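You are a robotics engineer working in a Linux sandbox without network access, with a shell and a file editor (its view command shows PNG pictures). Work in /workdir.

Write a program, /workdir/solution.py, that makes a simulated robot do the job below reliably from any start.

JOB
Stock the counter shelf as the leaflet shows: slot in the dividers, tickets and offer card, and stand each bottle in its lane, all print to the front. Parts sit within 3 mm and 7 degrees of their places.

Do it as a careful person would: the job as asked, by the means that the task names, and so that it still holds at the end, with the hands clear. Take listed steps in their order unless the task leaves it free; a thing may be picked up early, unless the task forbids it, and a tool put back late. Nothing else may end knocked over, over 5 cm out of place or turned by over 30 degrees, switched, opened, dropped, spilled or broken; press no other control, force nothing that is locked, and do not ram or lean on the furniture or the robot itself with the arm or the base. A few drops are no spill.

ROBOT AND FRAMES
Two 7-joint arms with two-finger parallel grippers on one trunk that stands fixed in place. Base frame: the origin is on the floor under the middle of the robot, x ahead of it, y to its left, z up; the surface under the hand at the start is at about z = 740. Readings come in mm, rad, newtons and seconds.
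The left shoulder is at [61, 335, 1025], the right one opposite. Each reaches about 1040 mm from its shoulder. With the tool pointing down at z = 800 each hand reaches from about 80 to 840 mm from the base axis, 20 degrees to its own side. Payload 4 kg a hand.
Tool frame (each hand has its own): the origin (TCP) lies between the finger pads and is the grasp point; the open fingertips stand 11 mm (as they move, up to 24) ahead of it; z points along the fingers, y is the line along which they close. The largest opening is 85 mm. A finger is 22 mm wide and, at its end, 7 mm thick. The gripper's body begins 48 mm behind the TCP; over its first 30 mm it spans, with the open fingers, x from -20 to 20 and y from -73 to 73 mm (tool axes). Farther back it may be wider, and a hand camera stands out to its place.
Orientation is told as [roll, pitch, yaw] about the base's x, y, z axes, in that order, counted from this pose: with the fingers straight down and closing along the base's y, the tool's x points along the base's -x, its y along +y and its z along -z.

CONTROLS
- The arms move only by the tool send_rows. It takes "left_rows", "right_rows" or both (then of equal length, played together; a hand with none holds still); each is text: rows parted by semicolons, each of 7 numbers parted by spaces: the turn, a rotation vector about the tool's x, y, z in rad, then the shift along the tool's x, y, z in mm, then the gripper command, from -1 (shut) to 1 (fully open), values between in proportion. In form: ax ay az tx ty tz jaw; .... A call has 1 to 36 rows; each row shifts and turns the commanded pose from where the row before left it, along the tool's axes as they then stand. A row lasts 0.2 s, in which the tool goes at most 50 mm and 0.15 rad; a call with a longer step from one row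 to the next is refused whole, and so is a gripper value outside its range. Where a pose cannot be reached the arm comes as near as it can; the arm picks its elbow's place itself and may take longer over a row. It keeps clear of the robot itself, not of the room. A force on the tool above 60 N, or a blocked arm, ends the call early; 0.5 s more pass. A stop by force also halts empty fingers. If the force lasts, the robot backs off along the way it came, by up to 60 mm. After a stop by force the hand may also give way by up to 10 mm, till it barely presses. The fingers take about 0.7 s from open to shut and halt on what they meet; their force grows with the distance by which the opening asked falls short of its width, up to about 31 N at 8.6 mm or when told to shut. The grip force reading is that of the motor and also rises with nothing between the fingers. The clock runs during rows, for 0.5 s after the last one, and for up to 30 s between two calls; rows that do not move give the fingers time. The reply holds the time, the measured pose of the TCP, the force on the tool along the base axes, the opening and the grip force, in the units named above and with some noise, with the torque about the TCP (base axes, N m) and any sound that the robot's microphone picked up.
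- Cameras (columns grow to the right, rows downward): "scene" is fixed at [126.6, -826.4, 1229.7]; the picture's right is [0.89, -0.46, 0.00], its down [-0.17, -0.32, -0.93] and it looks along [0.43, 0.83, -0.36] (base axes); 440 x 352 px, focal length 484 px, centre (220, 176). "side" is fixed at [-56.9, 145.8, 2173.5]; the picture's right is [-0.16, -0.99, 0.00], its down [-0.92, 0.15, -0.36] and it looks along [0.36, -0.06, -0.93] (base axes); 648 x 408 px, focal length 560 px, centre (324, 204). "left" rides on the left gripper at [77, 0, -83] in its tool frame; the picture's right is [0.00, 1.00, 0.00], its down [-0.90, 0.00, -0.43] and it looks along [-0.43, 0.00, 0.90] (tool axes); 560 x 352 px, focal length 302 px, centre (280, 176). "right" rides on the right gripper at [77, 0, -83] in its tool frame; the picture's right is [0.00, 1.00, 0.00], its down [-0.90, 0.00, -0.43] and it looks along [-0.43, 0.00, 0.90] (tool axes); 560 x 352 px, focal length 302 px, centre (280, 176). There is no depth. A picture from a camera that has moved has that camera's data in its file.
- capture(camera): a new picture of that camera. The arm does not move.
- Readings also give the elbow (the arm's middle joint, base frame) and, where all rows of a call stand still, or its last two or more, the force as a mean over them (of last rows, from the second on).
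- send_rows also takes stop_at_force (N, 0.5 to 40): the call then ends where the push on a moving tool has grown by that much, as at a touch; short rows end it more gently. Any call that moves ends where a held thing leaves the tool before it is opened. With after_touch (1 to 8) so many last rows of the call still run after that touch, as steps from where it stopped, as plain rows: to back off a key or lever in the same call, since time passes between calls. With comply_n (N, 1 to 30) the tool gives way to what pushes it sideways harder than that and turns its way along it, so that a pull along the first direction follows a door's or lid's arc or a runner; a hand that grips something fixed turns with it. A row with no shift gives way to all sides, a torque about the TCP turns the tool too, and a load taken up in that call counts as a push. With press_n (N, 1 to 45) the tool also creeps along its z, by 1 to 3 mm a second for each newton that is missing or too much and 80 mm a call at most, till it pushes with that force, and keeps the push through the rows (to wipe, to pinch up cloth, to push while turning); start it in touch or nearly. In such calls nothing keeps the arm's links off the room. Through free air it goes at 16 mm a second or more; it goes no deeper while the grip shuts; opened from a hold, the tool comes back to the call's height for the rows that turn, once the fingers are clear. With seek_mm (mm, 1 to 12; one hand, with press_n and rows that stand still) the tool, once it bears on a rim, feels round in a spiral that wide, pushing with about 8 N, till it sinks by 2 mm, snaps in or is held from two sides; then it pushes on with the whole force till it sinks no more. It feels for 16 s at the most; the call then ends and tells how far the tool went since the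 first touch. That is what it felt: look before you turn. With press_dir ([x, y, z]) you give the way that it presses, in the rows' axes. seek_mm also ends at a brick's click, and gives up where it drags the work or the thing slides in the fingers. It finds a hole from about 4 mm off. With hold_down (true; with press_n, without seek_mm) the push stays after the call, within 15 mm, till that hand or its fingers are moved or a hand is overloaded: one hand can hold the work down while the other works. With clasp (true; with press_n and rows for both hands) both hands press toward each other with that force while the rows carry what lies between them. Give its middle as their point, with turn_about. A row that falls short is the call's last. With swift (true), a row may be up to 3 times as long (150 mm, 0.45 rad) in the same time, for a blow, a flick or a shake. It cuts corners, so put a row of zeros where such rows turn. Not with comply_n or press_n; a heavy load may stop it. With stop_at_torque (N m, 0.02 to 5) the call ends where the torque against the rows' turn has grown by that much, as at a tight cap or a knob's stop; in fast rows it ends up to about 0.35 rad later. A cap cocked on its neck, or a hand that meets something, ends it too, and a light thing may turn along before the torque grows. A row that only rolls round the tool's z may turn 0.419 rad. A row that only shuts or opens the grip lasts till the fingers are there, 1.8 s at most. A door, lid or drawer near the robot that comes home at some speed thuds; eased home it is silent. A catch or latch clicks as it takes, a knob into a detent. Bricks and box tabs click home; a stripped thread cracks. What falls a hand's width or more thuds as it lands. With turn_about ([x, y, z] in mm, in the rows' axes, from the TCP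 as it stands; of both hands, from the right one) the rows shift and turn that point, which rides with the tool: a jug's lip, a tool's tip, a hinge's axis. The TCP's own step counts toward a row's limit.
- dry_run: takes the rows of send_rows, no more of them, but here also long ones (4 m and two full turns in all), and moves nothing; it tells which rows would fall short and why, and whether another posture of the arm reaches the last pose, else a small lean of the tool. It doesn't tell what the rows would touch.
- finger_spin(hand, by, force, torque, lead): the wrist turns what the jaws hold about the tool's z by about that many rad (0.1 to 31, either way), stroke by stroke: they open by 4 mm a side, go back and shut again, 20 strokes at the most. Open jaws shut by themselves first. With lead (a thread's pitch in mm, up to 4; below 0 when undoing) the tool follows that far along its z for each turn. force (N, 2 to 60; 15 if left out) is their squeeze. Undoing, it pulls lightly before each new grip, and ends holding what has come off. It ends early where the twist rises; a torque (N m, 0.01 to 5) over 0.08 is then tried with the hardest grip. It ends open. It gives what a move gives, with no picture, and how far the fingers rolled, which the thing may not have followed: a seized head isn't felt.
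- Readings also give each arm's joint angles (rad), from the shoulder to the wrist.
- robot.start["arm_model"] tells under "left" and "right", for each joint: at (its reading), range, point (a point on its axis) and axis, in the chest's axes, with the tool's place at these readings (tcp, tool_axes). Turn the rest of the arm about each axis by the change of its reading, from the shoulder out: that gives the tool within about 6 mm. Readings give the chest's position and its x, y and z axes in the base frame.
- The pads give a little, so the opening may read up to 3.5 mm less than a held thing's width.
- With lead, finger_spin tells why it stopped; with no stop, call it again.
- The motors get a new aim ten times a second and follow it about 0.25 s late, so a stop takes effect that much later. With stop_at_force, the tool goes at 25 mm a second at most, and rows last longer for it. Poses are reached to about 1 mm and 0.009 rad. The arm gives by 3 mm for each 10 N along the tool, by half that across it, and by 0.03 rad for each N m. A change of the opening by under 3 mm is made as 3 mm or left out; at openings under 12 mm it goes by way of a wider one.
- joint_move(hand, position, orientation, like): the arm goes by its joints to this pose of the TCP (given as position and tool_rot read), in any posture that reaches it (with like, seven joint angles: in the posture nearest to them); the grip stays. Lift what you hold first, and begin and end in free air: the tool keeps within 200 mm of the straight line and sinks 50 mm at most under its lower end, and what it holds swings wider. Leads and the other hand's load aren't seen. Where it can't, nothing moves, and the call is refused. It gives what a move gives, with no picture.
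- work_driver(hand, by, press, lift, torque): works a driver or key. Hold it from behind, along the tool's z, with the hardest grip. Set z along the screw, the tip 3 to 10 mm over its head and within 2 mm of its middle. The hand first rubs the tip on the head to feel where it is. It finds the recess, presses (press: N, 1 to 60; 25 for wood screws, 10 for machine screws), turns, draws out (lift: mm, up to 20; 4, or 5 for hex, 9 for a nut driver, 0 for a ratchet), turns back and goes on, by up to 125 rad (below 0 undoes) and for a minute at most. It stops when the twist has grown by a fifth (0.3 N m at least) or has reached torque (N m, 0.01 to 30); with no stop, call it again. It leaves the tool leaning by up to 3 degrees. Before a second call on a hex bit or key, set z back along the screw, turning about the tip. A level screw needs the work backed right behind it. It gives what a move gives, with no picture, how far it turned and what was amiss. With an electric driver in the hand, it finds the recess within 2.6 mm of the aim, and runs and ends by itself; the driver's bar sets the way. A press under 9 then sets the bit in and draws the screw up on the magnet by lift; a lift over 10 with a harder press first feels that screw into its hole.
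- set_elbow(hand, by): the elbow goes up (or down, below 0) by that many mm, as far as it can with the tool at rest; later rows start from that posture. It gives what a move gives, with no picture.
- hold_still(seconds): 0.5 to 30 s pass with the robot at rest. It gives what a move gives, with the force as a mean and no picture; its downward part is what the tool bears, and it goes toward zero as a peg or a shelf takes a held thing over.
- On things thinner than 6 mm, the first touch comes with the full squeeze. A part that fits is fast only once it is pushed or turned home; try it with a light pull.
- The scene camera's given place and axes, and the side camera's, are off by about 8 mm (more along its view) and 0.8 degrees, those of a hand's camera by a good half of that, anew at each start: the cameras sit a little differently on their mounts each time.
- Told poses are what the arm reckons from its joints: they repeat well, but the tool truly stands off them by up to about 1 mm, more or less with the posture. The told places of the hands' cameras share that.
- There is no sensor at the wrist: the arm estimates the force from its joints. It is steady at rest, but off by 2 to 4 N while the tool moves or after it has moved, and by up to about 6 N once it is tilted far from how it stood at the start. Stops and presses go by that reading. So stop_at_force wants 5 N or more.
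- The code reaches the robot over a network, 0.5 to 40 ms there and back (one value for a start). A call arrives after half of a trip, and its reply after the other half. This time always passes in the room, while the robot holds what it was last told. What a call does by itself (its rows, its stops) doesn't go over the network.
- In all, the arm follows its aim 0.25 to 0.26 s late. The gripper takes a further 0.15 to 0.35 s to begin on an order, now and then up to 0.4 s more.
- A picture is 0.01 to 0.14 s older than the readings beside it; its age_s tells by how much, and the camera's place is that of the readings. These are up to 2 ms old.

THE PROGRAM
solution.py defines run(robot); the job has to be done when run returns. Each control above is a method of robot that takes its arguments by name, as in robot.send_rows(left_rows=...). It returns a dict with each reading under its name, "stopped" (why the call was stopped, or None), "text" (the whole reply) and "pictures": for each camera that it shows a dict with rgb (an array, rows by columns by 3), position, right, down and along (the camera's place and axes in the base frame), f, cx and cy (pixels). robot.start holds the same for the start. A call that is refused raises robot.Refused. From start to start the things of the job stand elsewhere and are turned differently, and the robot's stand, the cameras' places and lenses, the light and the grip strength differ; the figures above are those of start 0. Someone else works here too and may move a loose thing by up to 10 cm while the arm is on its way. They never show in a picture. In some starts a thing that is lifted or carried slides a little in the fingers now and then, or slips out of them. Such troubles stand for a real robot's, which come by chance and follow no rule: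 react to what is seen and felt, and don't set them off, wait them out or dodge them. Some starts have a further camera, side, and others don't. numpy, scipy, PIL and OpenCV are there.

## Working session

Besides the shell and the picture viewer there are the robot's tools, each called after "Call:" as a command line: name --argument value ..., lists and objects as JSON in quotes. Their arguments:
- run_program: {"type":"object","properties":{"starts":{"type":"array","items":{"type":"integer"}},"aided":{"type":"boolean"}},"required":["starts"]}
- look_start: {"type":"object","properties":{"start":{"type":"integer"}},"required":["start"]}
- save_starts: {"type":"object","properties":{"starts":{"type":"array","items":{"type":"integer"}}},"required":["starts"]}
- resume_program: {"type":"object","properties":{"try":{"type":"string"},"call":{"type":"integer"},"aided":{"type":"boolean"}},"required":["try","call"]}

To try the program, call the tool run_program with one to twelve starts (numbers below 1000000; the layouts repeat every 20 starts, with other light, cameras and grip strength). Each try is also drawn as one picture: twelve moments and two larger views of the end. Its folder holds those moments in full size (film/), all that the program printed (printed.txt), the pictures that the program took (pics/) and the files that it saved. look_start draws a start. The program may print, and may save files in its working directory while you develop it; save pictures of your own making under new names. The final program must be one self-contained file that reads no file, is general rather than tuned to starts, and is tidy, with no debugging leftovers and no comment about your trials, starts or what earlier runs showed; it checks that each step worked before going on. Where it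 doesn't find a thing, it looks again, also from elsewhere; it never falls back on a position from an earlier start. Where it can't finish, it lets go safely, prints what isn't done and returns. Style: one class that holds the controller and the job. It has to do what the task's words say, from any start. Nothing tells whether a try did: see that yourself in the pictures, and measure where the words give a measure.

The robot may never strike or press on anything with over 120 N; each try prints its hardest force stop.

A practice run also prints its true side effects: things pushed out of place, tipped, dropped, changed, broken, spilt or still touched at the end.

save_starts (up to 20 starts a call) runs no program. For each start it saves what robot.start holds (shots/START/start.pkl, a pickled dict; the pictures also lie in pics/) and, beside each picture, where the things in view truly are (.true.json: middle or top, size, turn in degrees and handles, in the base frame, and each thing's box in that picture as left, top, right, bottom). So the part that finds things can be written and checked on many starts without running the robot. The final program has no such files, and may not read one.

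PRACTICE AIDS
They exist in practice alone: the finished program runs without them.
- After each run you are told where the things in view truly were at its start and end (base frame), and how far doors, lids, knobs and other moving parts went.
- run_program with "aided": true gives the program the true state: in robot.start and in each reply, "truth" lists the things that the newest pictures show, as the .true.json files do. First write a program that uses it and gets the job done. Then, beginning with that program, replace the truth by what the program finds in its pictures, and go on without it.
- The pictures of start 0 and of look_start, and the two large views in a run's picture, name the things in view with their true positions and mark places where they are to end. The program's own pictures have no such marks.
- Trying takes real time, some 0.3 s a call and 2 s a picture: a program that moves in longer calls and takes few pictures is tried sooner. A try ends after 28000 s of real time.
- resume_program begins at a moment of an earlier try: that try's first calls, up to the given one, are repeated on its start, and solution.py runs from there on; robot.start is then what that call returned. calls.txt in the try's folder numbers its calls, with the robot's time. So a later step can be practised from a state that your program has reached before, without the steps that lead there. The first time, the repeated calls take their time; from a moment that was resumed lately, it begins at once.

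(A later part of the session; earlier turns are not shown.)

```bash
cd /workdir && cat src/b_init.py && cat src/b_see.py
```

```text
class Stocker:
    """Sees, plans and moves. A RuntimeError is a setback, after which the step is tried anew."""

    def __init__(self, robot):
        self.robot, self.rng, self.table = robot, np.random.default_rng(0), TABLE
        self.hands = [Record(name=name, side=side, base=None, load=None, hold=None, jaw=1., gain=np.float32(1), mount=Record(pose=np.eye(4)),
                             shoulder=np.array(robot.start["chest position"]) + (60, 335 * side, 0))
                      for name, side in SIDES.items()]
        self.read(robot.start)
        self.active, self.things, self.skins = None, [], {}
        self.shelf = self.add("shelf", "shelf", shelf_solids())
        self.rack = self.add("rack", "rack", rack_solids())
        for kind, slots in SLOTS.items():
            for number, slot in enumerate(slots):
                part = self.add(f"{kind} {number}", kind, plate_solids(kind, LIME if kind == "card" else CLEAR))
                part.base, part.pose = self.rack, frame((*slot, FLOOR + KINDS[kind].drop))
        for number, colour in enumerate(LANES * 2):
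            self.add(f"{colour} bottle {number}", "bottle", bottle_solids(*PRODUCTS[colour]), colour)

    # ---------------------------------------------------------------- models and pictures

    def add(self, name, kind, solids, colour=None):
        """A thing that is not yet found. Its pose counts from its base: a thing, a hand or None."""
        thing = Record(name=name, kind=kind, colour=colour, solids=solids, pose=None, base=None, placed=False, proof=0.)
        self.things.append(thing)
        return thing

    def where(self, thing):
        return thing.pose if thing.base is None else self.where(thing.base) @ thing.pose

    def attach(self, thing, base):
        pose = self.where(thing)
        thing.base, thing.pose = base, pose if base is None else inv(self.where(base)) @ pose

    def found(self):
        return [thing for thing in self.things if thing.pose is not None and (thing.base is None or thing.base.pose is not None)]

    def carried(self, thing):
        return [other for other in self.things if other.base is thing]

    def look(self, hand):
        return self.make_view(hand, self.robot.capture(camera=hand.name)["pictures"][hand.name])

    def make_view(self, hand, picture):
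        pose = np.eye(4)
        pose[:3, :3] = Rotation.from_matrix(np.array([picture[k] for k in ("right", "down", "along")]).T).as_matrix()
        pose[:3, 3] = picture["position"]
        view = Record(pose=pose, mount=hand.mount, f=picture["f"], centre=np.array([picture["cx"], picture["cy"]]) - .5,
                      rgb=np.asarray(picture["rgb"], np.float32) * hand.gain)
        view.hidden = self.cover(view, hand_solids(hand.opening), hand.pose, 9)
        return view

    @staticmethod
    def pixels(view, points):
        """Where points in the camera's frame lie in its picture."""
        return points[..., :2] / np.maximum(points[..., 2:], 1) * view.f + view.centre

    def seen_from(self, view, pose):
        return inv(view.pose @ view.mount.pose) @ pose

    def cover(self, view, solids, pose, margin=1):
        """The mask of the pixels that these solids cover."""
        mask = np.zeros(view.rgb.shape[:2], np.uint8)
        for part in solids:
            points = apply(self.seen_from(view, pose), part.points)
            if points[:, 2].mean() > 20:
                cv2.fillConvexPoly(mask, cv2.convexHull(self.pixels(view, points).round().astype(np.int32)), 1)
        return cv2.dilate(mask, np.ones((margin, margin), np.uint8)) > 0

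    def trace(self, view, pixels):
        """Inverse depth (0 for none) and colour of the models at bundles of pixels, shaped (n, k, 2)."""
        flat = ((pixels - view.centre) / view.f).astype(np.float32)
        rays, low, high = np.dstack([flat, np.ones_like(flat[..., 0])]), flat.min(1), flat.max(1)
        nearness, colour = np.zeros(rays.shape[:2]), np.zeros(rays.shape)
        for thing in self.found():
            pose, up = self.seen_from(view, self.where(thing)), self.where(thing)[2, :3]
            for part in thing.solids:
                corners = apply(pose, part.points)
                corners = corners[:, :2] / np.maximum(corners[:, 2:], 1)
                near = np.flatnonzero(((high > corners.min(0)) & (low < corners.max(0))).all(1))
                planes = part.planes @ inv(pose) if len(near) else np.zeros((0, 4))
                front = planes[:, 3] > 0
                if not front.any():
                    continue
                slopes = (-planes[:, :3] / planes[:, 3:]).astype(np.float32)
                entries = rays[near] @ slopes[front].T
                entry = entries.min(2)
                i, k = np.nonzero(entry > np.maximum(nearness[near], (rays[near] @ slopes[~front].T).max(2)))
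                light = .6 + .4 * np.maximum(part.planes[front, :3] @ up, 0)
                nearness[near[i], k] = entry[i, k]
                colour[near[i], k] = light[entries[i, k].argmin(1), None] * part.colour
        return nearness, colour

    def colours_at(self, view, thing, points):
        """The picture's colours at those of the thing's surface points that can be seen."""
        points = apply(self.seen_from(view, self.where(thing)), np.array(points, float))
        pixels = self.pixels(view, points)
        keep = (abs(pixels - view.centre) < view.centre - 1).all(1)
        keep &= self.trace(view, pixels[:, None])[0][:, 0] * (points[:, 2] - 1.5) < 1
        cells = tuple(pixels[keep].round().astype(int).T[::-1])
        return view.rgb[cells][~view.hidden[cells]]

    # ---------------------------------------------------------------- finding things by colour

    def search(self, thing, views, guesses, spread):
        """Distinct poses near the guesses where the colours of the thing and its parts fit best, and their scores."""
        spots = np.float32(surface_spots(thing.solids + [solid(apply(other.pose, part.points), part.colour)
                                                         for other in self.carried(thing) for part in other.solids], 300, self.rng))
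        colours, group = np.unique(spots[:, 6:], axis=0, return_inverse=True)
        maps = []
        for view in views:
            hidden = view.hidden.copy()
            for other in self.found():
                if other is not thing and other.base is not thing and other.kind in (thing.kind, "bottle"):
                    hidden |= self.cover(view, other.solids, self.where(other))
            rgb = cv2.GaussianBlur(view.rgb, (0, 0), .8)
            layers = [np.where(hidden, -1, likeness(rgb, colour)) for colour in colours]
            maps.append(np.pad(np.float32(layers), ((0, 0), (1, 1), (1, 1)), constant_values=-1))

        def score(poses, count):
            members, total, seen = np.float32(group.ravel()[:count, None] == np.arange(len(colours))), 0, 0
            for view, layers in zip(views, maps):
                relative = np.float32(self.seen_from(view, poses))
                points = apply(relative, spots[:count, :3])
                facing = (spots[:count, 3:6] @ relative[:, :3, :3].transpose(0, 2, 1) * points).sum(2) < -.25 * points[..., 2]
                column, row = np.clip(self.pixels(view, points) + 1.5, 0, np.array(layers.shape[:0:-1]) - 1).astype(int).T
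                values = layers[group.ravel()[:count], row.T, column.T]
                counts = facing & (values >= 0)
                total, seen = total + values * counts @ members, seen + counts @ members
            return (seen * np.log((.03 + total / (seen + 1e-6)) / .22)).sum(1) / count

        def distinct(poses, scores, count):
            probes, left, kept = apply(poses, spots[:12, :3]), scores.copy(), []
            while len(kept) < count and left.max() > -np.inf:
                kept.append(left.argmax())
                left[norm(probes - probes[kept[-1]], axis=2).max(1) < 2 * spread[:3].max()] = -np.inf
            return poses[kept], scores[kept]

        scores = np.concatenate([score(guesses[k:k + 10000], 24) for k in range(0, len(guesses), 10000)])
        poses = guesses[np.argsort(-scores)[:2000]]
        poses, scores = distinct(poses, score(poses, 120), 24)
        for size in (1, 1, .7, .5, .4, .3, .2):
            steps = self.rng.normal(size=(len(poses), 24, 6)) * spread * size
            steps[:, 0] = 0
            trials = poses[:, None] @ frame(steps[..., :3], steps[..., 3:])
            scores = score(trials.reshape(-1, 4, 4), 300).reshape(len(poses), -1)
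            poses, scores = distinct(trials[np.arange(len(poses)), scores.argmax(1)], scores.max(1), max(6, len(poses) * 3 // 4))
        return poses, scores

    # ---------------------------------------------------------------- measuring things by their edges

    def outline(self, view, thing, margin):
        """Points on the thing's visible edges in the camera's frame, and the edges' normals in the picture."""
        pose = self.seen_from(view, self.where(thing))
        ends = []
        for part in thing.solids:
            one, two = (part.planes @ inv(pose)[:, 3] > 0)[part.faces.T]
            ends.append(part.points[part.edges[(one != two) | (one & two & part.sharp)]])
        ends = apply(pose, np.concatenate(ends))
        lengths = norm(np.diff(ends[..., :2] / np.maximum(ends[..., 2:], 80), axis=1)[:, 0], axis=1) * view.f
        marks = np.arange(1, lengths.sum(), max(3, lengths.sum() / 2500))
        k = np.searchsorted(lengths.cumsum(), marks)
        along = ends[k, 1] - ends[k, 0]
        points = ends[k, 1] - along * ((lengths.cumsum()[k] - marks) / lengths[k])[:, None]
        pixels = self.pixels(view, points)
        normals = unit(self.pixels(view, points + .01 * along) - pixels)[:, ::-1] * (1, -1)
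        keep = (points[:, 2] > 30) & (abs(pixels - view.centre) < view.centre - margin).all(1)
        keep[keep] = ~view.hidden[tuple(pixels[keep].round().astype(int).T[::-1])]
        keep[keep] = self.trace(view, pixels[keep, None])[0][:, 0] * (points[keep, 2] - .6) < 1
        return points[keep], normals[keep]

    def match(self, view, thing, scale):
        """Slides the colour profile that is expected across each edge over the picture, up to 3 * scale pixels.

        Returns the edge points, their normals, the shifts that fit best and their weights.
        """
        points, normals = self.outline(view, thing, 4 * scale + 2)
        if len(points) == 0:
            return points, normals, np.zeros(0), np.zeros(0)
        across = self.pixels(view, points)[:, None] + normals[:, None] * (np.arange(28) - 13.5)[:, None] * scale / 2
        rgb = cv2.GaussianBlur(view.rgb, (0, 0), .6 * scale) if scale > 1 else view.rgb
        beside = normals[:, None, ::-1] * (scale, -scale)
        seen = np.mean([cv2.remap(rgb, np.float32(across + k * beside), None, cv2.INTER_CUBIC, borderMode=cv2.BORDER_REPLICATE)
                        for k in (-1, 0, 1)], axis=0)
        nearness, expected = self.trace(view, across[:, 6:-6])
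        behind = np.repeat(np.stack([seen[:, 2:6].mean(1), seen[:, -6:-2].mean(1)], 1), 8, axis=1)
        expected = np.where(nearness[..., None] > 0, expected, behind)
        telling = (abs(expected[:, 7] - expected[:, 8]).max(1) > 18) & (nearness[:, 7:9].max(1) > 0)
        wanted = gaussian_filter1d(np.diff(expected[telling], axis=1), 1.6, axis=1)
        slopes = gaussian_filter1d(np.diff(seen[telling], axis=1), .75, axis=1)
        windows = np.lib.stride_tricks.sliding_window_view(slopes, 15, axis=1)
        focus = np.exp(-.5 * (np.arange(-7, 8) / 4.4) ** 2)
        power = np.einsum("nkc,k->n", wanted ** 2, focus)[:, None]
        contrast = np.einsum("nsck,k->ns", windows ** 2, focus)
        fits = np.einsum("nsck,nkc,k->ns", windows, wanted, focus) / np.sqrt(power * (contrast + .05 * power + 6))
        rows, best = np.arange(len(fits)), fits[:, 1:-1].argmax(1) + 1
        before, peak, after = (fits[rows, best + k] for k in (-1, 0, 1))
        shifts = (best - 6 + .5 * (before - after) / np.minimum(before - 2 * peak + after, -1e-3)) * scale / 2
        weights = np.clip((peak - .55) / .35, 0, 1) * (peak >= np.maximum(before, after))
        return points[telling], normals[telling], shifts, weights

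    def fit(self, views, things, free, scales=(3, 2, 1, 1)):
        """Adjusts the free poses (of things, views or camera mounts, each with its uncertainty) to the edges.

        Returns, for each view, how many edge points are met and how many were looked for, and the share that is met
        of those edges that tell about the first free pose, in the direction where this share is least.
        """
        stiffness = np.concatenate([spread for _, spread in free]) ** -2.
        moved = np.zeros(len(stiffness))
        for scale in scales:
            found = []
            for (number, view), thing in product(enumerate(views), things):
                points, normals, shifts, weights = self.match(view, thing, scale)
                pulls = np.c_[normals, -(normals * points[:, :2]).sum(1) / points[:, 2]] * view.f / points[:, 2:]
                slopes = np.zeros((len(points), len(free), 6))
                for k, (block, _) in enumerate(free):
                    if block is view or block is view.mount:
                        slopes[:, k] = -np.c_[pulls, np.cross(points, pulls)]
                    elif block is thing or block is thing.base:
                        back = inv(self.seen_from(view, self.where(block)))
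                        turned = pulls @ back[:3, :3].T
                        slopes[:, k] = np.c_[turned, np.cross(apply(back, points), turned)]
                found.append((slopes.reshape(len(points), len(moved)), shifts, weights, np.full(len(points), number)))
            slopes, shifts, weights, numbers = map(np.concatenate, zip(*found))
            step = np.zeros(len(moved))
            for width in (3, 2, 1.5, 1, .7, .5, .5):
                trust = weights / (1 + ((slopes @ step - shifts) / (width * scale)) ** 2) / scale ** 2
                step = np.linalg.solve(slopes.T * trust @ slopes + np.diag(stiffness),
                                       slopes.T @ (trust * shifts) - stiffness * moved)
            moved += step
            for (block, _), change in zip(free, step.reshape(-1, 6)):
                block.pose = block.pose @ frame(change[:3], change[3:])
        met = (weights > 0) & (abs(slopes @ step - shifts) < 1)
        own, known = slopes[:, :6], np.diag(4 * stiffness[:6])
        backing = eigvalsh(own.T * met @ own + known, own.T @ own + known)[0]
        return np.bincount(numbers, met, len(views)), np.bincount(numbers, minlength=len(views)), backing
```

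```bash
cd /workdir && cat src/c_move.py
```

```text
    # ---------------------------------------------------------------- moving

    def read(self, reply):
        for hand in self.hands:
            turn = Rotation.from_euler("xyz", reply[hand.name + "_tool_rot"]).as_rotvec()
            hand.pose = frame(reply[hand.name + "_position"], turn) @ DOWN
            hand.opening = float(np.clip(reply[hand.name + "_grip_width"], 0, 85))

    @staticmethod
    def rows(hand, poses):
        steps = inv(np.concatenate([[hand.pose], poses[:-1]])) @ poses
        return [" ".join(f"{value:.5f}" for value in (*turn_of(step), *step[:3, 3], hand.jaw)) for step in steps]

    def play(self, hand, poses, **guard):
        """Moves the tool through the poses, one a row. Returns why it was stopped, if it was."""
        rows = self.rows(hand, np.array(poses))
        for k in range(0, len(rows), 36):
            reply = self.robot.send_rows(**{hand.name + "_rows": ";".join(rows[k:k + 36])}, **guard)
            self.read(reply)
            if hand.load and (hand.opening < hand.hold.least or "left the tool" in str(reply["stopped"])):
                self.attach(hand.load, None)
                hand.load = None
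                raise RuntimeError(f"the {hand.name} hand has lost its part")
            if reply["stopped"]:
                return reply["stopped"]
        return None

    def move(self, hand, poses):
        stopped = self.play(hand, [*poses, poses[-1]])
        if stopped:
            raise RuntimeError(f"the {hand.name} hand was stopped: {stopped}")
        distance, angle = apart(hand.pose, poses[-1])
        if distance > 6 or angle > .06:
            raise RuntimeError(f"the {hand.name} hand fell short by {distance:.0f} mm")

    def shift(self, hand, goal, step=20):
        self.move(hand, between(hand.pose, goal, step))

    def line_up(self, hand, goal):
        """A short straight move, corrected by the measured pose."""
        for _ in range(3):
            distance, angle = apart(hand.pose, goal)
            if distance < .4 and angle < .004:
                return
            self.shift(hand, goal)

    def set_jaws(self, hand, opening):
        if hand.jaw != opening / 42.5 - 1:
            hand.jaw = opening / 42.5 - 1
            self.play(hand, [hand.pose])

    def reachable(self, hand, poses):
        """Asks the robot whether the arm can follow the poses."""
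        chosen = np.unique(np.linspace(0, len(poses) - 1, 30).round().astype(int))
        try:
            reply = self.robot.dry_run(**{hand.name + "_rows": ";".join(self.rows(hand, poses[chosen]))})
        except self.robot.Refused:
            return False
        return "would fall short" not in reply["text"]

    # ---------------------------------------------------------------- planning

    @staticmethod
    def strain(hand, poses):
        """How near the arm, elbow up, is to a limit at each pose (1 is at it), and the angle of its last joint."""
        tool = poses[:, :3, 2]
        wrist = poses[:, :3, 3] - WRIST * tool - hand.shoulder
        reach, line = norm(wrist, axis=1), unit(wrist)
        hinge = unit(np.cross(UP, line))
        out = unit(np.cross(line, hinge) + .25 * hand.side * hinge)
        along = (reach ** 2 + UPPER_ARM ** 2 - FOREARM ** 2) / (2 * reach)
        fore = unit(wrist - along[:, None] * line - np.sqrt(np.maximum(UPPER_ARM ** 2 - along ** 2, 0))[:, None] * out)
        x, y, z = np.einsum("ni,nik->kn", fore, poses[:, :3, :3])
        bend, twist = np.arccos(np.clip(z, -1, 1)), np.arctan2(y, x)
        roll = np.arccos(np.clip((unit(np.cross(fore, tool)) * np.cross(out, line)).sum(1), -1, 1))
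        return np.max([(reach - 560) / 172, (340 - reach) / 80, (abs(twist) - 1.6) / 1.4, (bend - 1.5) / .52, (.7 - bend) / .5,
                       (roll - 1.6) / 1.1, (180 - wrist[:, 0]) / 120, 0 * reach], axis=0), twist

    def relief(self, margin, floor, without=None):
        """A height map, in cells of 2 mm, of what stands on the table, grown by the margin."""
        heights = np.full((1000, 600), self.table + floor, np.float32)
        solids = [apply(self.where(thing), part.points) for thing in self.standing() if thing is not without for part in thing.solids]
        for points in sorted(solids, key=lambda points: points[:, 2].max()):
            cells = (points[:, :2] / 2 + (0, 500)).round().astype(np.int32)
            cv2.fillConvexPoly(heights, cv2.convexHull(cells), max(points[:, 2].max(), self.table + floor))
        return cv2.dilate(heights, cv2.getStructuringElement(cv2.MORPH_ELLIPSE, (margin | 1, margin | 1))) + margin / 2

    def standing(self):
        return [thing for thing in self.found() if all(thing is not hand.load for hand in self.hands)]

    @staticmethod
    def clear(heights, poses, points):
        points = apply(poses, points)
        column, row = np.moveaxis(np.clip(points[..., :2] / 2 + (.5, 500.5), 0, (599, 999)).astype(int), -1, 0)
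        return (points[..., 2] > heights[row, column]).all()

    def body(self, opening, load=None, held=None):
        """Points on the hand, and on the load that it holds at the pose held, in the tool's frame."""
        key = round(opening)
        if key not in self.skins:
            solids = hand_solids(key)
            self.skins[key] = np.concatenate([skin(solids[:2], 22), skin(solids[2:], 9)])
        return self.skins[key] if load is None else np.concatenate([self.skins[key], apply(held, vertices(load))])

    def bulk(self, hand):
        return self.body(hand.opening, hand.load, hand.load and hand.load.pose)

    def ceiling(self):
        """A height that is over everything, wherever on the table it may stand."""
        return max([self.table + POST_TOP] + [self.where(card)[2, 3] + PINCH for card in self.standing() if card.kind == "card"]) + 12

    def aloft(self, poses, points):
        """The poses, raised till these points are at the ceiling or over it."""
        lack = self.ceiling() - apply(poses, points)[..., 2].min(-1)
        return frame(np.maximum(lack, 0)[..., None] * UP) @ poses

    def routes(self, hand, start, goal, points):
        """Yields ways up, across and down that suit the arm, short ones first; on some the tool turns, leaning or upright, at a stop between."""
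        first, last = self.aloft(np.array([start, goal]), points)
        stops = self.rng.uniform((260, -520), (600, 520), (40, 2))
        stops = sorted(stops, key=lambda stop: norm(stop - first[:2, 3]) + norm(stop - last[:2, 3]))
        ways = [[first, *(frame((*stop, pose[2, 3]), yaw_of(pose) * UP) @ DOWN if upright else frame((*(stop - pose[:2, 3]), 0)) @ pose
                          for pose in (first, last)), last] for stop, upright in product(stops, (False, True))]
        limit = max(1, self.strain(hand, np.array([start, first]))[0].max() + .05)
        for way, long_way in product([[first, last]] + ways, (False, True)):
            across = np.concatenate([between(*leg, 40, long_way) for leg in zip(way, way[1:])])
            poses = np.concatenate([between(start, first, 30), self.aloft(across, points), between(last, goal, 30)])
            strain, twist = self.strain(hand, poses)
            if strain.max() < limit and abs(np.diff(twist)).max() < 1:
                yield poses

    def travel(self, hand, goal):
        """Takes the hand, with what it holds, to the goal. The other hand makes room first."""
        if self.active not in (None, hand.name):
            self.park(*(other for other in self.hands if other is not hand))
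        self.active = hand.name
        distance, angle = apart(hand.pose, goal)
        if distance < 10 and angle < .2:
            return self.shift(hand, goal)
        for poses in islice(self.routes(hand, hand.pose, goal, self.bulk(hand)), 6):
            if self.reachable(hand, poses):
                return self.move(hand, poses)
        raise RuntimeError(f"the {hand.name} hand finds no way")

    def park(self, hand):
        self.active = None
        self.travel(hand, frame((330, 520 * hand.side, self.table + 320), 100 * DEG * hand.side * UP) @ DOWN)
        self.active = None

    def view_from(self, hand, point, distance, heading=None, lean=0.):
        """Takes a picture of the point from this far, with the tool turned about the vertical much as asked."""
        leans = [(0, 0, 0)] + [(size * np.cos(a), size * np.sin(a), 0) for size in (.3, .6) for a in np.arange(8) * np.pi / 4]
        turns = frame(turn=np.outer(np.arange(24) * 15 * DEG, UP)) @ DOWN
        poses = (frame(turn=leans)[:, None] @ turns).reshape(-1, 4, 4)
        poses[:, :3, 3] = point - poses[:, :3, :3] @ (CAMERA + distance * SIGHT)
        poses = self.aloft(poses, self.bulk(hand))
        wanted = hand.pose[:3, 1] if heading is None else np.array([-np.sin(heading), np.cos(heading), 0])
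        strain = self.strain(hand, poses)[0]
        costs = (2 * strain ** 3 + (.3 if heading is None else 1.5) * (1 - poses[:, :3, 1] @ wanted) + 9 * (strain > .85)
                 + 1.5 * abs(np.arccos(np.clip(-poses[:, 2, 2], -1, 1)) - lean) + 3 * np.maximum(poses[:, 2, :3] @ SIGHT + .8, 0))
        if hand.load is not None:
            costs += 8 * np.maximum(.75 - (poses @ hand.load.pose)[:, 2, 2], 0)
        self.travel(hand, poses[costs.argmin()])
        return self.look(hand)

    def choices(self, part, source, goal, hold):
        """Yields grips, the easiest first, with which a hand can take the part at source and hold it at goal."""
        poses, costs = grips(hold)
        lifts = [raised(end, KINDS[part.kind].drop + (40 if lying(end) else self.ceiling() - end[2, 3])) for end in (source, goal)]
        stations = np.array([source, goal, *lifts])[:, None] @ poses
        ends = stations[:2]
        # The fingers close about level, and only a steep tool may reach in from behind, where the leaflet stands.
        fits = ((abs(ends[..., 2, 1]) < .13) & (ends[..., 2, 2] < .1) & ((ends[..., 2, 2] < -.8) | (ends[..., 0, 2] > -.2))).all(0)
        options = []
        for hand in self.hands:
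            strain = self.strain(hand, stations.reshape(-1, 4, 4))[0].reshape(4, -1).max(0)
            change = .1 * (self.active not in (None, hand.name))
            options += [Record(hand=hand, hold=hold, pose=poses[k], cost=costs[k] + strain[k] ** 3 + change)
                        for k in np.flatnonzero(fits & (strain < .92))]
        points = self.body(hold.gap)
        low, high = self.relief(2, 0, part), self.relief(8, 40, part)
        for grip in sorted(options, key=lambda grip: grip.cost):
            tools = np.array([source, goal]) @ grip.pose
            if self.clear(low, tools, points) and self.clear(high, tools, points[points[:, 2] < -40]):
                yield grip

    def plan(self, part, source, goal):
        """A grip with which the part can be carried from source to goal, or None."""
        for grip in islice(self.choices(part, source, goal, hold_for(part, source)), 8):
            points = self.body(grip.hold.gap, part, inv(grip.pose))
            if any(True for _ in self.routes(grip.hand, source @ grip.pose, goal @ grip.pose, points)):
                return grip
        return None
```

```bash
cd /workdir && cat src/d_job.py
```

```text
    # ---------------------------------------------------------------- knowing where things are

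    def measure(self, thing, views, spread, scales=(3, 2, 1, 1), also=()):
        """Fits the thing, with what it carries, to the views.

        Returns how many more edge points are met than are needed, or 0 for a poor fit, which leaves its pose as it was.
        """
        before = thing.pose
        met, tried, backing = self.fit(views, [thing] + self.carried(thing), [(thing, spread), *also], scales)
        surplus = max(met.sum() - .4 * tried.sum() - (4 if thing.kind in PLATES else 25), 0)
        surplus *= backing > (.15 if thing.kind in KINDS else .3)
        if not surplus:
            thing.pose = before
        return surplus

    def best_fit(self, thing, views, candidates, also=()):
        """Measures the thing from each candidate, a pose with its spread, and keeps the best fit if there is a good one."""
        blocks = [thing] + [block for block, _ in also]
        best, before = 0, [block.pose for block in blocks]
        outcome = before
        for guess, spread in candidates:
            for block, pose in zip(blocks, before):
                block.pose = pose
            thing.pose = guess if thing.base is None else inv(self.where(thing.base)) @ guess
            surplus = self.measure(thing, views, spread + (1, 1, 1, 0, 0, 0), (4, 3, 2, 1, 1), also)
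            if surplus > best:
                best, outcome = surplus, [block.pose for block in blocks]
        for block, pose in zip(blocks, outcome):
            block.pose = pose
        return best > 0

    def detect(self, thing, views, searches, also=()):
        """Looks for the thing by its colours, then by its edges. Each search is a stack of guessed poses and their spread."""
        hits = [(score, pose, spread) for guesses, spread in searches
                for pose, score in zip(*self.search(thing, views, guesses, spread)) if score > 0]
        candidates = [hit[1:] for hit in sorted(hits, key=lambda hit: -hit[0])[:5]]
        if thing.kind not in KINDS:  # colours tell little about where the shelf or the rack stands along its length
            candidates += [(pose @ frame((0, by, 0)), spread) for pose, spread in candidates[:1] for by in (-48, -32, -16, 16, 32, 48)]
        return self.best_fit(thing, views, candidates, also)

    def scatter(self, posture, centre, size, turn=np.pi, count=50000):
        """A search for a thing that rests on the table in this posture."""
        places = np.c_[centre + self.rng.uniform(-1, 1, (count, 2)) * size, np.full(count, self.table)]
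        return frame(places, np.outer(self.rng.uniform(-turn, turn, count), UP)) @ posture, resting(posture, 8, .12, 1.2)

    def find_bottles(self, views, centre, size):
        """Looks for the missing bottles, standing or lying, and once more when their neighbours are known."""
        postures = frame((CAP + 4) * UP), frame(20.5 * UP, (0, np.pi / 2, 0))
        for _ in range(2):
            absent, progress = set(), False
            for bottle in self.things:
                if bottle.kind != "bottle" or bottle.pose is not None or bottle.colour in absent:
                    continue
                if self.detect(bottle, views, [self.scatter(posture, centre, size) for posture in postures]):
                    bottle.proof, progress = 0, True
                    self.read_label(bottle, views)
                else:
                    absent.add(bottle.colour)
            if not progress:
                return

    def read_label(self, bottle, views):
        """Adds up the proof that the label with the dark bands is where the model has it; else turns the model round."""
        for view, side in product(views, (-1, 1)):
            eye = inv(self.seen_from(view, self.where(bottle)))[:3, 3] + (0, 0, CAP - 80)
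            facing = side * eye[0] / norm(eye) - .27
            if facing > 0:
                band, middle = (self.colours_at(view, bottle, [(side * (depth - y * y / 150), y, z - CAP)
                                                               for y in range(-12, 13, 3) for z in heights]).sum(1)
                                for depth, heights in ((16.8, (84, 88, 92)), (16.3, (52, 58, 64, 70))))
                if min(len(band), len(middle)) > 16:
                    ratio = np.percentile(band, 30) / np.percentile(middle, 65)
                    bottle.proof += side * np.clip(ratio - .72, -.2, .2) * facing * 300 / norm(eye)
        if bottle.proof < 0:
            bottle.pose, bottle.proof = bottle.pose @ frame(turn=np.pi * UP), -bottle.proof
            return False
        return True

    def views_of(self, hand, point):
        """Two pictures of the place, from sides that vary from call to call."""
        heading = self.rng.uniform(10, 70)
        return [self.view_from(hand, (*point, self.table), 400, (heading + more) * DEG * hand.side) for more in (0, 100)]

    def recount(self, hand, point):
        """Finds the loose bottles about this place anew."""
        views = self.views_of(hand, point)
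        for bottle in self.found():
            if (bottle.kind == "bottle" and bottle.base is None and norm(bottle.pose[:2, 3] - point) < 330
                    and not self.measure(bottle, views, resting(bottle.pose, 3, .1, .7))):
                bottle.pose = None
        self.find_bottles(views, point, 300)

    def level(self, stand):
        stand.pose = frame((*stand.pose[:2, 3], self.table), yaw_of(stand.pose) * UP)

    def follow(self, stand, hand, view):
        """Measures the shelf or the rack. Returns whether it was in the view; if not, it is found from elsewhere."""
        self.level(stand)
        last, posture = stand.pose[:2, 3], frame(turn=turn_of(stand.pose))
        if self.measure(stand, [view], resting(posture, 3, .02, .7, .003)) and norm(stand.pose[:2, 3] - last) < 4:
            return True
        for attempt in range(3):
            if self.detect(stand, self.views_of(hand, last), [self.scatter(posture, last, 120 + 60 * attempt, .6)]):
                return False
        raise RuntimeError(f"the {stand.name} is nowhere to be seen")

    def locate(self, part, view, spread):
        """Measures a part that may have come some way out of its supposed pose."""
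        steps = self.rng.normal(size=(20000, 6)) * spread * 3
        return (self.measure(part, [view], spread)
                or self.detect(part, [view], [(self.where(part) @ frame(steps[:, :3], steps[:, 3:]), spread)]))

    def follow_part(self, part, hand, view):
        """Measures a resting bottle, or what a flat part stands in. Returns whether it was in the view, much as expected."""
        if part.base is not None and not self.follow(part.base, hand, view):
            return False
        if part.kind in PLATES:
            return True
        if self.measure(part, [view], resting(self.where(part), 3, .1, .7, .003)):
            return self.read_label(part, [view])
        self.attach(part, None)
        self.recount(hand, part.pose[:2, 3])
        return False

    def find_plate(self, hand, part, seats):
        """Measures a flat part in whichever of the seats it stands, seen from several sides if need be. Else it is lost."""
        for turn, seat in product((0, np.pi, .6, np.pi - .6), seats):
            part.base, part.pose = seat.base, seat.pose
            view = self.face(hand, part, turn)
            if self.follow(seat.base, hand, view) and self.locate(part, view, np.array([.5, 1.5, 2, .06, .02, .005])):
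                return
        part.pose = None

    def follow_bottle_in_hand(self, hand, view):
        """Measures how the bottle sits in the fingers, in which it mostly just slides down."""
        if not self.measure(hand.load, [view], np.array([.7, .7, 4, .01, .01, .05])):
            self.locate(hand.load, view, np.array([1.5, 1.5, 3, .04, .04, .1]))

    def face(self, hand, part, turn=0.):
        """A picture of a standing part from before or behind it, whichever suits the arm, or else turned by more."""
        pose = self.where(part)
        heading = ((yaw_of(pose) * hand.side + np.pi / 4) % np.pi - np.pi / 4 + turn) * hand.side
        short = (60 if part.kind == "bottle" else 20) * np.array([np.cos(heading), np.sin(heading), 0])
        return self.view_from(hand, pose[:3, 3] - short - KINDS[part.kind].drop / 2 * UP, 220, heading)

    def survey(self, attempt):
        """Finds the shelf and the rack, calibrates the hand cameras on them, and finds the parts."""
        self.shelf.pose, self.rack.pose, views = None, None, []
        for hand in self.hands:
            hand.gain, hand.mount.pose, own = np.float32(1), np.eye(4), []
            for x, y, distance, heading, lean in ((480, 320, 440, 45, 0), (500, 300, 420, 150, 0), (470, 60, 400, 170, 0),
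                                                  (470, 20, 400, 95, .3), (470, 0, 400, 15, 0)):
                x, y = (x, y) + self.rng.uniform(-40, 40, 2) * min(attempt, 2)
                own.append(self.view_from(hand, (x, y * hand.side, self.table), distance, heading * DEG * hand.side, lean))
            self.balance(hand, own)
            views += own
        free = [(hand.mount, np.array([4, 4, 6, .009, .009, .009])) for hand in self.hands]
        for stand in (self.shelf, self.rack):
            if not self.detect(stand, views[2:5] + views[7::2], [self.scatter(np.eye(4), (520, 0), 300, count=80000)], free):
                raise RuntimeError(f"the {stand.name} is not to be seen")
            self.level(stand)
        free += [(stand, resting(stand.pose, 8, .1, .6, .001)) for stand in (self.shelf, self.rack)]
        free += [(view, np.array([.7, .7, .7, .001, .001, .001])) for view in views]
        met, tried, _ = self.fit(views, self.found(), free, (4, 3, 2, 1, 1))
        if (met < .4 * tried - 30).any():
            raise RuntimeError("the pictures of the shelf and the rack do not agree")
        self.table = self.shelf.pose[2, 3]
        self.read_rack(views)
        for hand, own in zip(self.hands, (views[:3], views[5:8])):
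            self.find_bottles(own, (520, 340 * hand.side), (300, 280))
        for bottle in self.found():
            if bottle.kind == "bottle":
                self.read_label(bottle, views[3:5] + views[8:])
        for hand in self.hands[::-1] * 3:
            if len(self.found()) < len(self.things):
                self.recount(hand, self.beside(hand))
        return True

    def beside(self, hand):
        """A place on this hand's side of the shelf, varying from call to call."""
        return self.shelf.pose[:2, 3] + self.rng.uniform((-100, 240), (20, 400)) * (1, hand.side)

    def balance(self, hand, views):
        """Sets the camera's colour gains so that the table top, the commonest light colour on it, looks as in TOP."""
        points = np.array(list(product(range(350, 720, 8), range(-500, 500, 8), [self.table])))
        colours = []
        for view in views:
            pixels = self.pixels(view, apply(self.seen_from(view, np.eye(4)), points))
            colours.append(view.rgb[tuple(pixels[(abs(pixels - view.centre) < view.centre - 1).all(1)].astype(int).T[::-1])])
        colours = np.concatenate(colours)
        top = np.median(colours[colours.sum(1) > np.median(colours.sum(1))], axis=0)
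        for _ in range(4):
            top = np.median(colours[likeness(colours, top / .8) > .6], axis=0)
        hand.gain = np.float32(TOP / top)
        for view in views:
            view.rgb *= hand.gain

    def read_rack(self, views):
        """Tells the tickets apart by the colour of their borders."""
        tickets = [thing for thing in self.things if thing.kind == "ticket"]
        rim = [(x, y, z) for y in range(-24, 25, 3) for x, z in ((0, PINCH), (-1.2, PINCH - 1.5), (1.2, PINCH - 3), (1.2, PINCH - 8))]
        colours = [np.concatenate([self.colours_at(view, ticket, rim) for view in views]) for ticket in tickets]
        scores = [[likeness(seen, np.array(PRODUCTS[name][0]) * .85).mean() for name in LANES] for seen in colours]
        for k, lane in zip(*linear_sum_assignment(np.log(np.array(scores) + .01), maximize=True)):
            tickets[k].colour, tickets[k].solids = LANES[lane], plate_solids("ticket", PRODUCTS[LANES[lane]][0])

    # ---------------------------------------------------------------- handling parts

    def pick(self, part, grip):
        """Lines up over the part until it is seen to stay put, and grips it."""
        hand = grip.hand
        hand.hold = grip.hold
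        self.set_jaws(hand, hand.hold.gap)
        for _ in range(4):
            target = self.where(part) @ grip.pose
            self.travel(hand, raised(target, 56))
            if not self.follow_part(part, hand, self.look(hand)):
                raise RuntimeError(f"the {part.name} is not as it was")
            if apart(target, self.where(part) @ grip.pose)[0] < 4:
                break
        target = self.where(part) @ grip.pose
        self.line_up(hand, raised(target, 28))
        if self.play(hand, between(hand.pose, target, 8), stop_at_force=9):
            self.shift(hand, raised(hand.pose, 40))
            raise RuntimeError(f"the fingers met something at the {part.name}")
        self.line_up(hand, target)
        self.set_jaws(hand, 0)
        part.origin = Record(base=part.base, pose=part.pose)
        if not hand.hold.least < hand.opening < hand.hold.gap - 8:
            self.retrieve(hand, part, [part.origin])
            raise RuntimeError(f"the fingers missed the {part.name}")
        hand.load, part.base, part.pose, part.placed = part, hand, inv(grip.pose), False

    def let_go(self, hand, base=None):
        if hand.load is not None:
            self.attach(hand.load, base)
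            hand.load = None
        self.set_jaws(hand, hand.hold.gap)
        self.shift(hand, raised(hand.pose, 45))

    def lower(self, hand, goal, height):
        """Lines the tool up this high over the goal and lowers it till it bears. Returns how far over the goal that is."""
        if not self.play(hand, between(hand.pose, raised(goal, height), 7), stop_at_force=8):
            self.line_up(hand, raised(goal, height))
            self.play(hand, [raised(goal, by) for by in (*range(height - 4, 4, -4), *np.arange(4, -7, -1.5))], stop_at_force=6)
        return hand.pose[2, 3] - goal[2, 3]

    def put(self, hand, seat):
        """Carries the held part over the seat, measures from high and low, lowers the part till it bears, and lets go."""
        part, kind = hand.load, KINDS[hand.load.kind]
        asides = [(0, 0, 0), (0, 1.6, 0), (0, -1.6, 0), (1.2, 0, 0), (-1.2, 0, 0), (0, 3.2, 0), (0, -3.2, 0)]

        def over(height, across=0):
            return raised(self.where(seat) @ frame(np.add(asides[0], (across, 0, 0))) @ inv(part.pose), height)

        def as_expected(distance):
            before, view = over(0), self.look(hand)
            if part.kind == "bottle":
                self.follow_bottle_in_hand(hand, view)
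            seen = seat.base is None or self.follow(seat.base, hand, view)
            return seen and np.less(apart(before, over(0)), (distance, distance / 50)).all()

        for _ in range(len(asides) + 1):
            if not any(grip.hand is hand and norm(turn_of(part.pose @ grip.pose)) < 17 * DEG
                       for grip in self.choices(part, self.where(seat), self.where(seat), hand.hold)):
                raise RuntimeError(f"the grip on the {part.name} does not suit its place")
            self.travel(hand, self.aloft(over(kind.hover), self.bulk(hand)))
            if not as_expected(8):
                continue
            if hand.pose[2, 3] > over(kind.hover + 20)[2, 3]:
                self.line_up(hand, over(hand.pose[2, 3] - over(0)[2, 3]))
                if self.play(hand, between(hand.pose, over(kind.hover), 7), stop_at_force=8) or not as_expected(7):
                    continue
            early = self.lower(hand, over(0), kind.depth + 12)
            if early < kind.slack:
                self.let_go(hand, seat.base)
                part.pose = seat.pose
                return
            if kind.depth < 20:
                # In so shallow a slot a part that has slid down in the fingers bears like one that missed: the rim tells.
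                self.shift(hand, raised(hand.pose, kind.depth + 6))
                slid = self.lower(hand, over(kind.depth, across=4), 15)
                if slid > 2:
                    part.pose = part.pose @ frame(-slid * UP)
                if early - slid < kind.slack:
                    continue
            asides.append(asides.pop(0))
        raise RuntimeError(f"the {part.name} does not go into its place")

    def deliver(self, hand, seat):
        """Puts the held part in the seat or, after setbacks, back where it was. Looks for it if it slips out."""
        part = hand.load
        for target in (seat, seat, part.origin, part.origin):
            try:
                self.put(hand, target)
                if target is not seat:
                    self.retrieve(hand, part, [target])
                return
            except RuntimeError as setback:
                print("Setback:", setback)
                if hand.load is None:
                    return self.retrieve(hand, part, [part.origin, target])
        raise RuntimeError(f"the {part.name} cannot be put down")

    def retrieve(self, hand, part, seats):
        """Looks for a part that is not in the hand, first in the nearest of the seats."""
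        point = self.where(part)[:2, 3]
        seats = sorted(seats, key=lambda seat: norm(self.where(seat)[:2, 3] - point))
        self.let_go(hand)
        if part.kind in PLATES:
            return self.find_plate(hand, part, seats)
        part.base, part.pose = None, self.where(seats[0])
        self.recount(hand, point)

    # ---------------------------------------------------------------- the job

    def stopovers(self, part, goal):
        """Yields free seats where the bottle can be stood on its way to the goal: its own spot, or one on the shelf."""
        source, heights = self.where(part), self.relief(2, 0, part)
        corners = apply(source, vertices(part))
        seats = [Record(base=None, pose=frame((*corners[:, :2].mean(0), corners[:, 2].min() + CAP), k * 20 * DEG * UP)) for k in range(18)]
        if not lying(source):
            seats += [Record(base=self.shelf, pose=frame((x, lane * PITCH, FLOOR + CAP))) for x, lane in product((ROW, -ROW), range(-2, 3))]
        for seat in seats:
            if self.clear(heights, raised(self.where(seat), 60 if seat.base else 3), vertices(part)):
                onward = self.plan(part, self.where(seat), goal)
                grip = onward and self.plan(part, source, self.where(seat))
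                if grip:
                    yield Record(part=part, seat=seat, grip=grip, cost=grip.cost + onward.cost / 2)

    def next_move(self, step):
        """A part for the step, where to put it and by which grip, or None. A lying bottle is stood up first."""
        goal = self.where(step)
        parts = [part for part in self.found() if (part.kind, part.colour) == (step.kind, step.colour) and not part.placed]
        for part in sorted(parts, key=lambda part: (lying(self.where(part)), apart(self.where(part), goal)[0])):
            grip = not lying(self.where(part)) and self.plan(part, self.where(part), goal)
            if grip:
                return Record(part=part, seat=step, grip=grip)
            moves = list(self.stopovers(part, goal)) if part.kind == "bottle" else []
            if moves:
                return min(moves, key=lambda move: move.cost)
        return None

    def seated(self, step):
        """Whether the step's part was last seen well within its tolerance. A slot leaves a flat part little choice."""
        middle = frame((PINCH - KINDS[step.kind].drop) / 2 * UP)
        error = inv(self.where(step) @ middle) @ self.where(step.part) @ middle
        return norm(error[:3, 3] * ((1, .7, .35) if step.kind in PLATES else (1, 1, .7))) < 2.2 and norm(turn_of(error)) < 4.5 * DEG

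    def inspect(self, step):
        """Looks at the step's part from close by and notes whether it is placed."""
        part = step.part
        part.placed = False
        for _ in range(4):
            if part.pose is None or apart(self.where(part), self.where(step))[0] > 20:
                return
            self.attach(part, self.shelf)
            if part.kind in PLATES:
                self.find_plate(step.hand, part, [step])
                if part.pose is not None and self.seated(step):
                    part.placed, part.pose = True, step.pose
                return
            if self.follow_part(part, step.hand, self.face(step.hand, part)):
                part.placed = self.seated(step)
                return

    def advance(self, step, attempt):
        """Moves one part toward the step's place, or looks for what is lacking to do so. Returns whether it is there."""
        if step.part is not None and step.part.placed:
            return True
        move = self.next_move(step)
        if move is None:
            hand = self.hands[attempt % 2]
            self.recount(hand, self.beside(hand))
            raise RuntimeError(f"no grip takes a {step.kind} to its place")
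        part, hand = move.part, move.grip.hand
        if part.kind == "bottle" and part.proof < .04 and attempt < 4:
            self.follow_part(part, hand, self.face(hand, part, attempt * np.pi))
            return False
        self.pick(part, move.grip)
        self.deliver(hand, move.seat)
        step.part, step.hand = part, hand
        self.inspect(step)
        return part.placed

    def persist(self, action, *arguments):
        """Repeats the action, which is told the number of its attempt, till it reports success."""
        for attempt in range(10):
            try:
                if action(*arguments, attempt):
                    return
            except RuntimeError as setback:
                if any(hand.load for hand in self.hands):
                    raise
                print("Setback:", setback)
        raise RuntimeError("too many setbacks")

    def review(self, steps, attempt):
        """Looks over the bottles on the shelf and sets right those that have been disturbed."""
        hand = steps[-1 - attempt].hand
        views = self.views_of(hand, self.shelf.pose[:2, 3])
        if not self.follow(self.shelf, hand, views[-1]):
            return False
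        for step in steps:
            if not (self.measure(step.part, views, resting(step.pose, 2, .05, .7, .003)) and self.seated(step)):
                self.inspect(step)
                self.persist(self.advance, step)
        return True

    def leaflet(self):
        """The steps in their order. The lying bottles lead each row, as standing ones would be in the hand's way."""
        def step(kind, colour, x, y, floor=FLOOR, turn=0.):
            return Record(kind=kind, colour=colour, base=self.shelf, pose=frame((x, y, floor + KINDS[kind].drop), turn * UP), part=None)

        return ([step("divider", None, 0, (1.5 - k) * PITCH, turn=np.pi / 2) for k in range(4)]
                + [step("ticket", LANES[k], RAIL, (2 - k) * PITCH) for k in range(5)]
                + [step("bottle", LANES[k], x, (2 - k) * PITCH) for x in (ROW, -ROW) for k in (4, 3, 0, 1, 2)]
                + [step("card", None, POST, 0, 161)])

    def withdraw(self, hand):
        """Takes the hand clear; what it still holds is lowered till it bears and let go."""
        if hand.load is not None:
            self.play(hand, between(hand.pose, raised(hand.pose, self.table - hand.pose[2, 3]), 7), stop_at_force=6)
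            self.let_go(hand)
        if self.active == hand.name:
            self.park(hand)

    def work(self):
        steps = self.leaflet()
        self.active = "right"
        try:
            self.persist(self.survey)
            for step in steps:
                if step.kind == "card":
                    self.persist(self.review, [step for step in steps if step.kind == "bottle"])
                self.persist(self.advance, step)
        except RuntimeError as setback:
            undone = [f"{step.colour or ''} {step.kind}".strip() for step in steps if not (step.part and step.part.placed)]
            print(f"Stopped, as {setback}. Not done: {', '.join(undone)}.")
        for hand in self.hands:
            with suppress(RuntimeError):
                self.withdraw(hand)


def run(robot):
    Stocker(robot).work()
```

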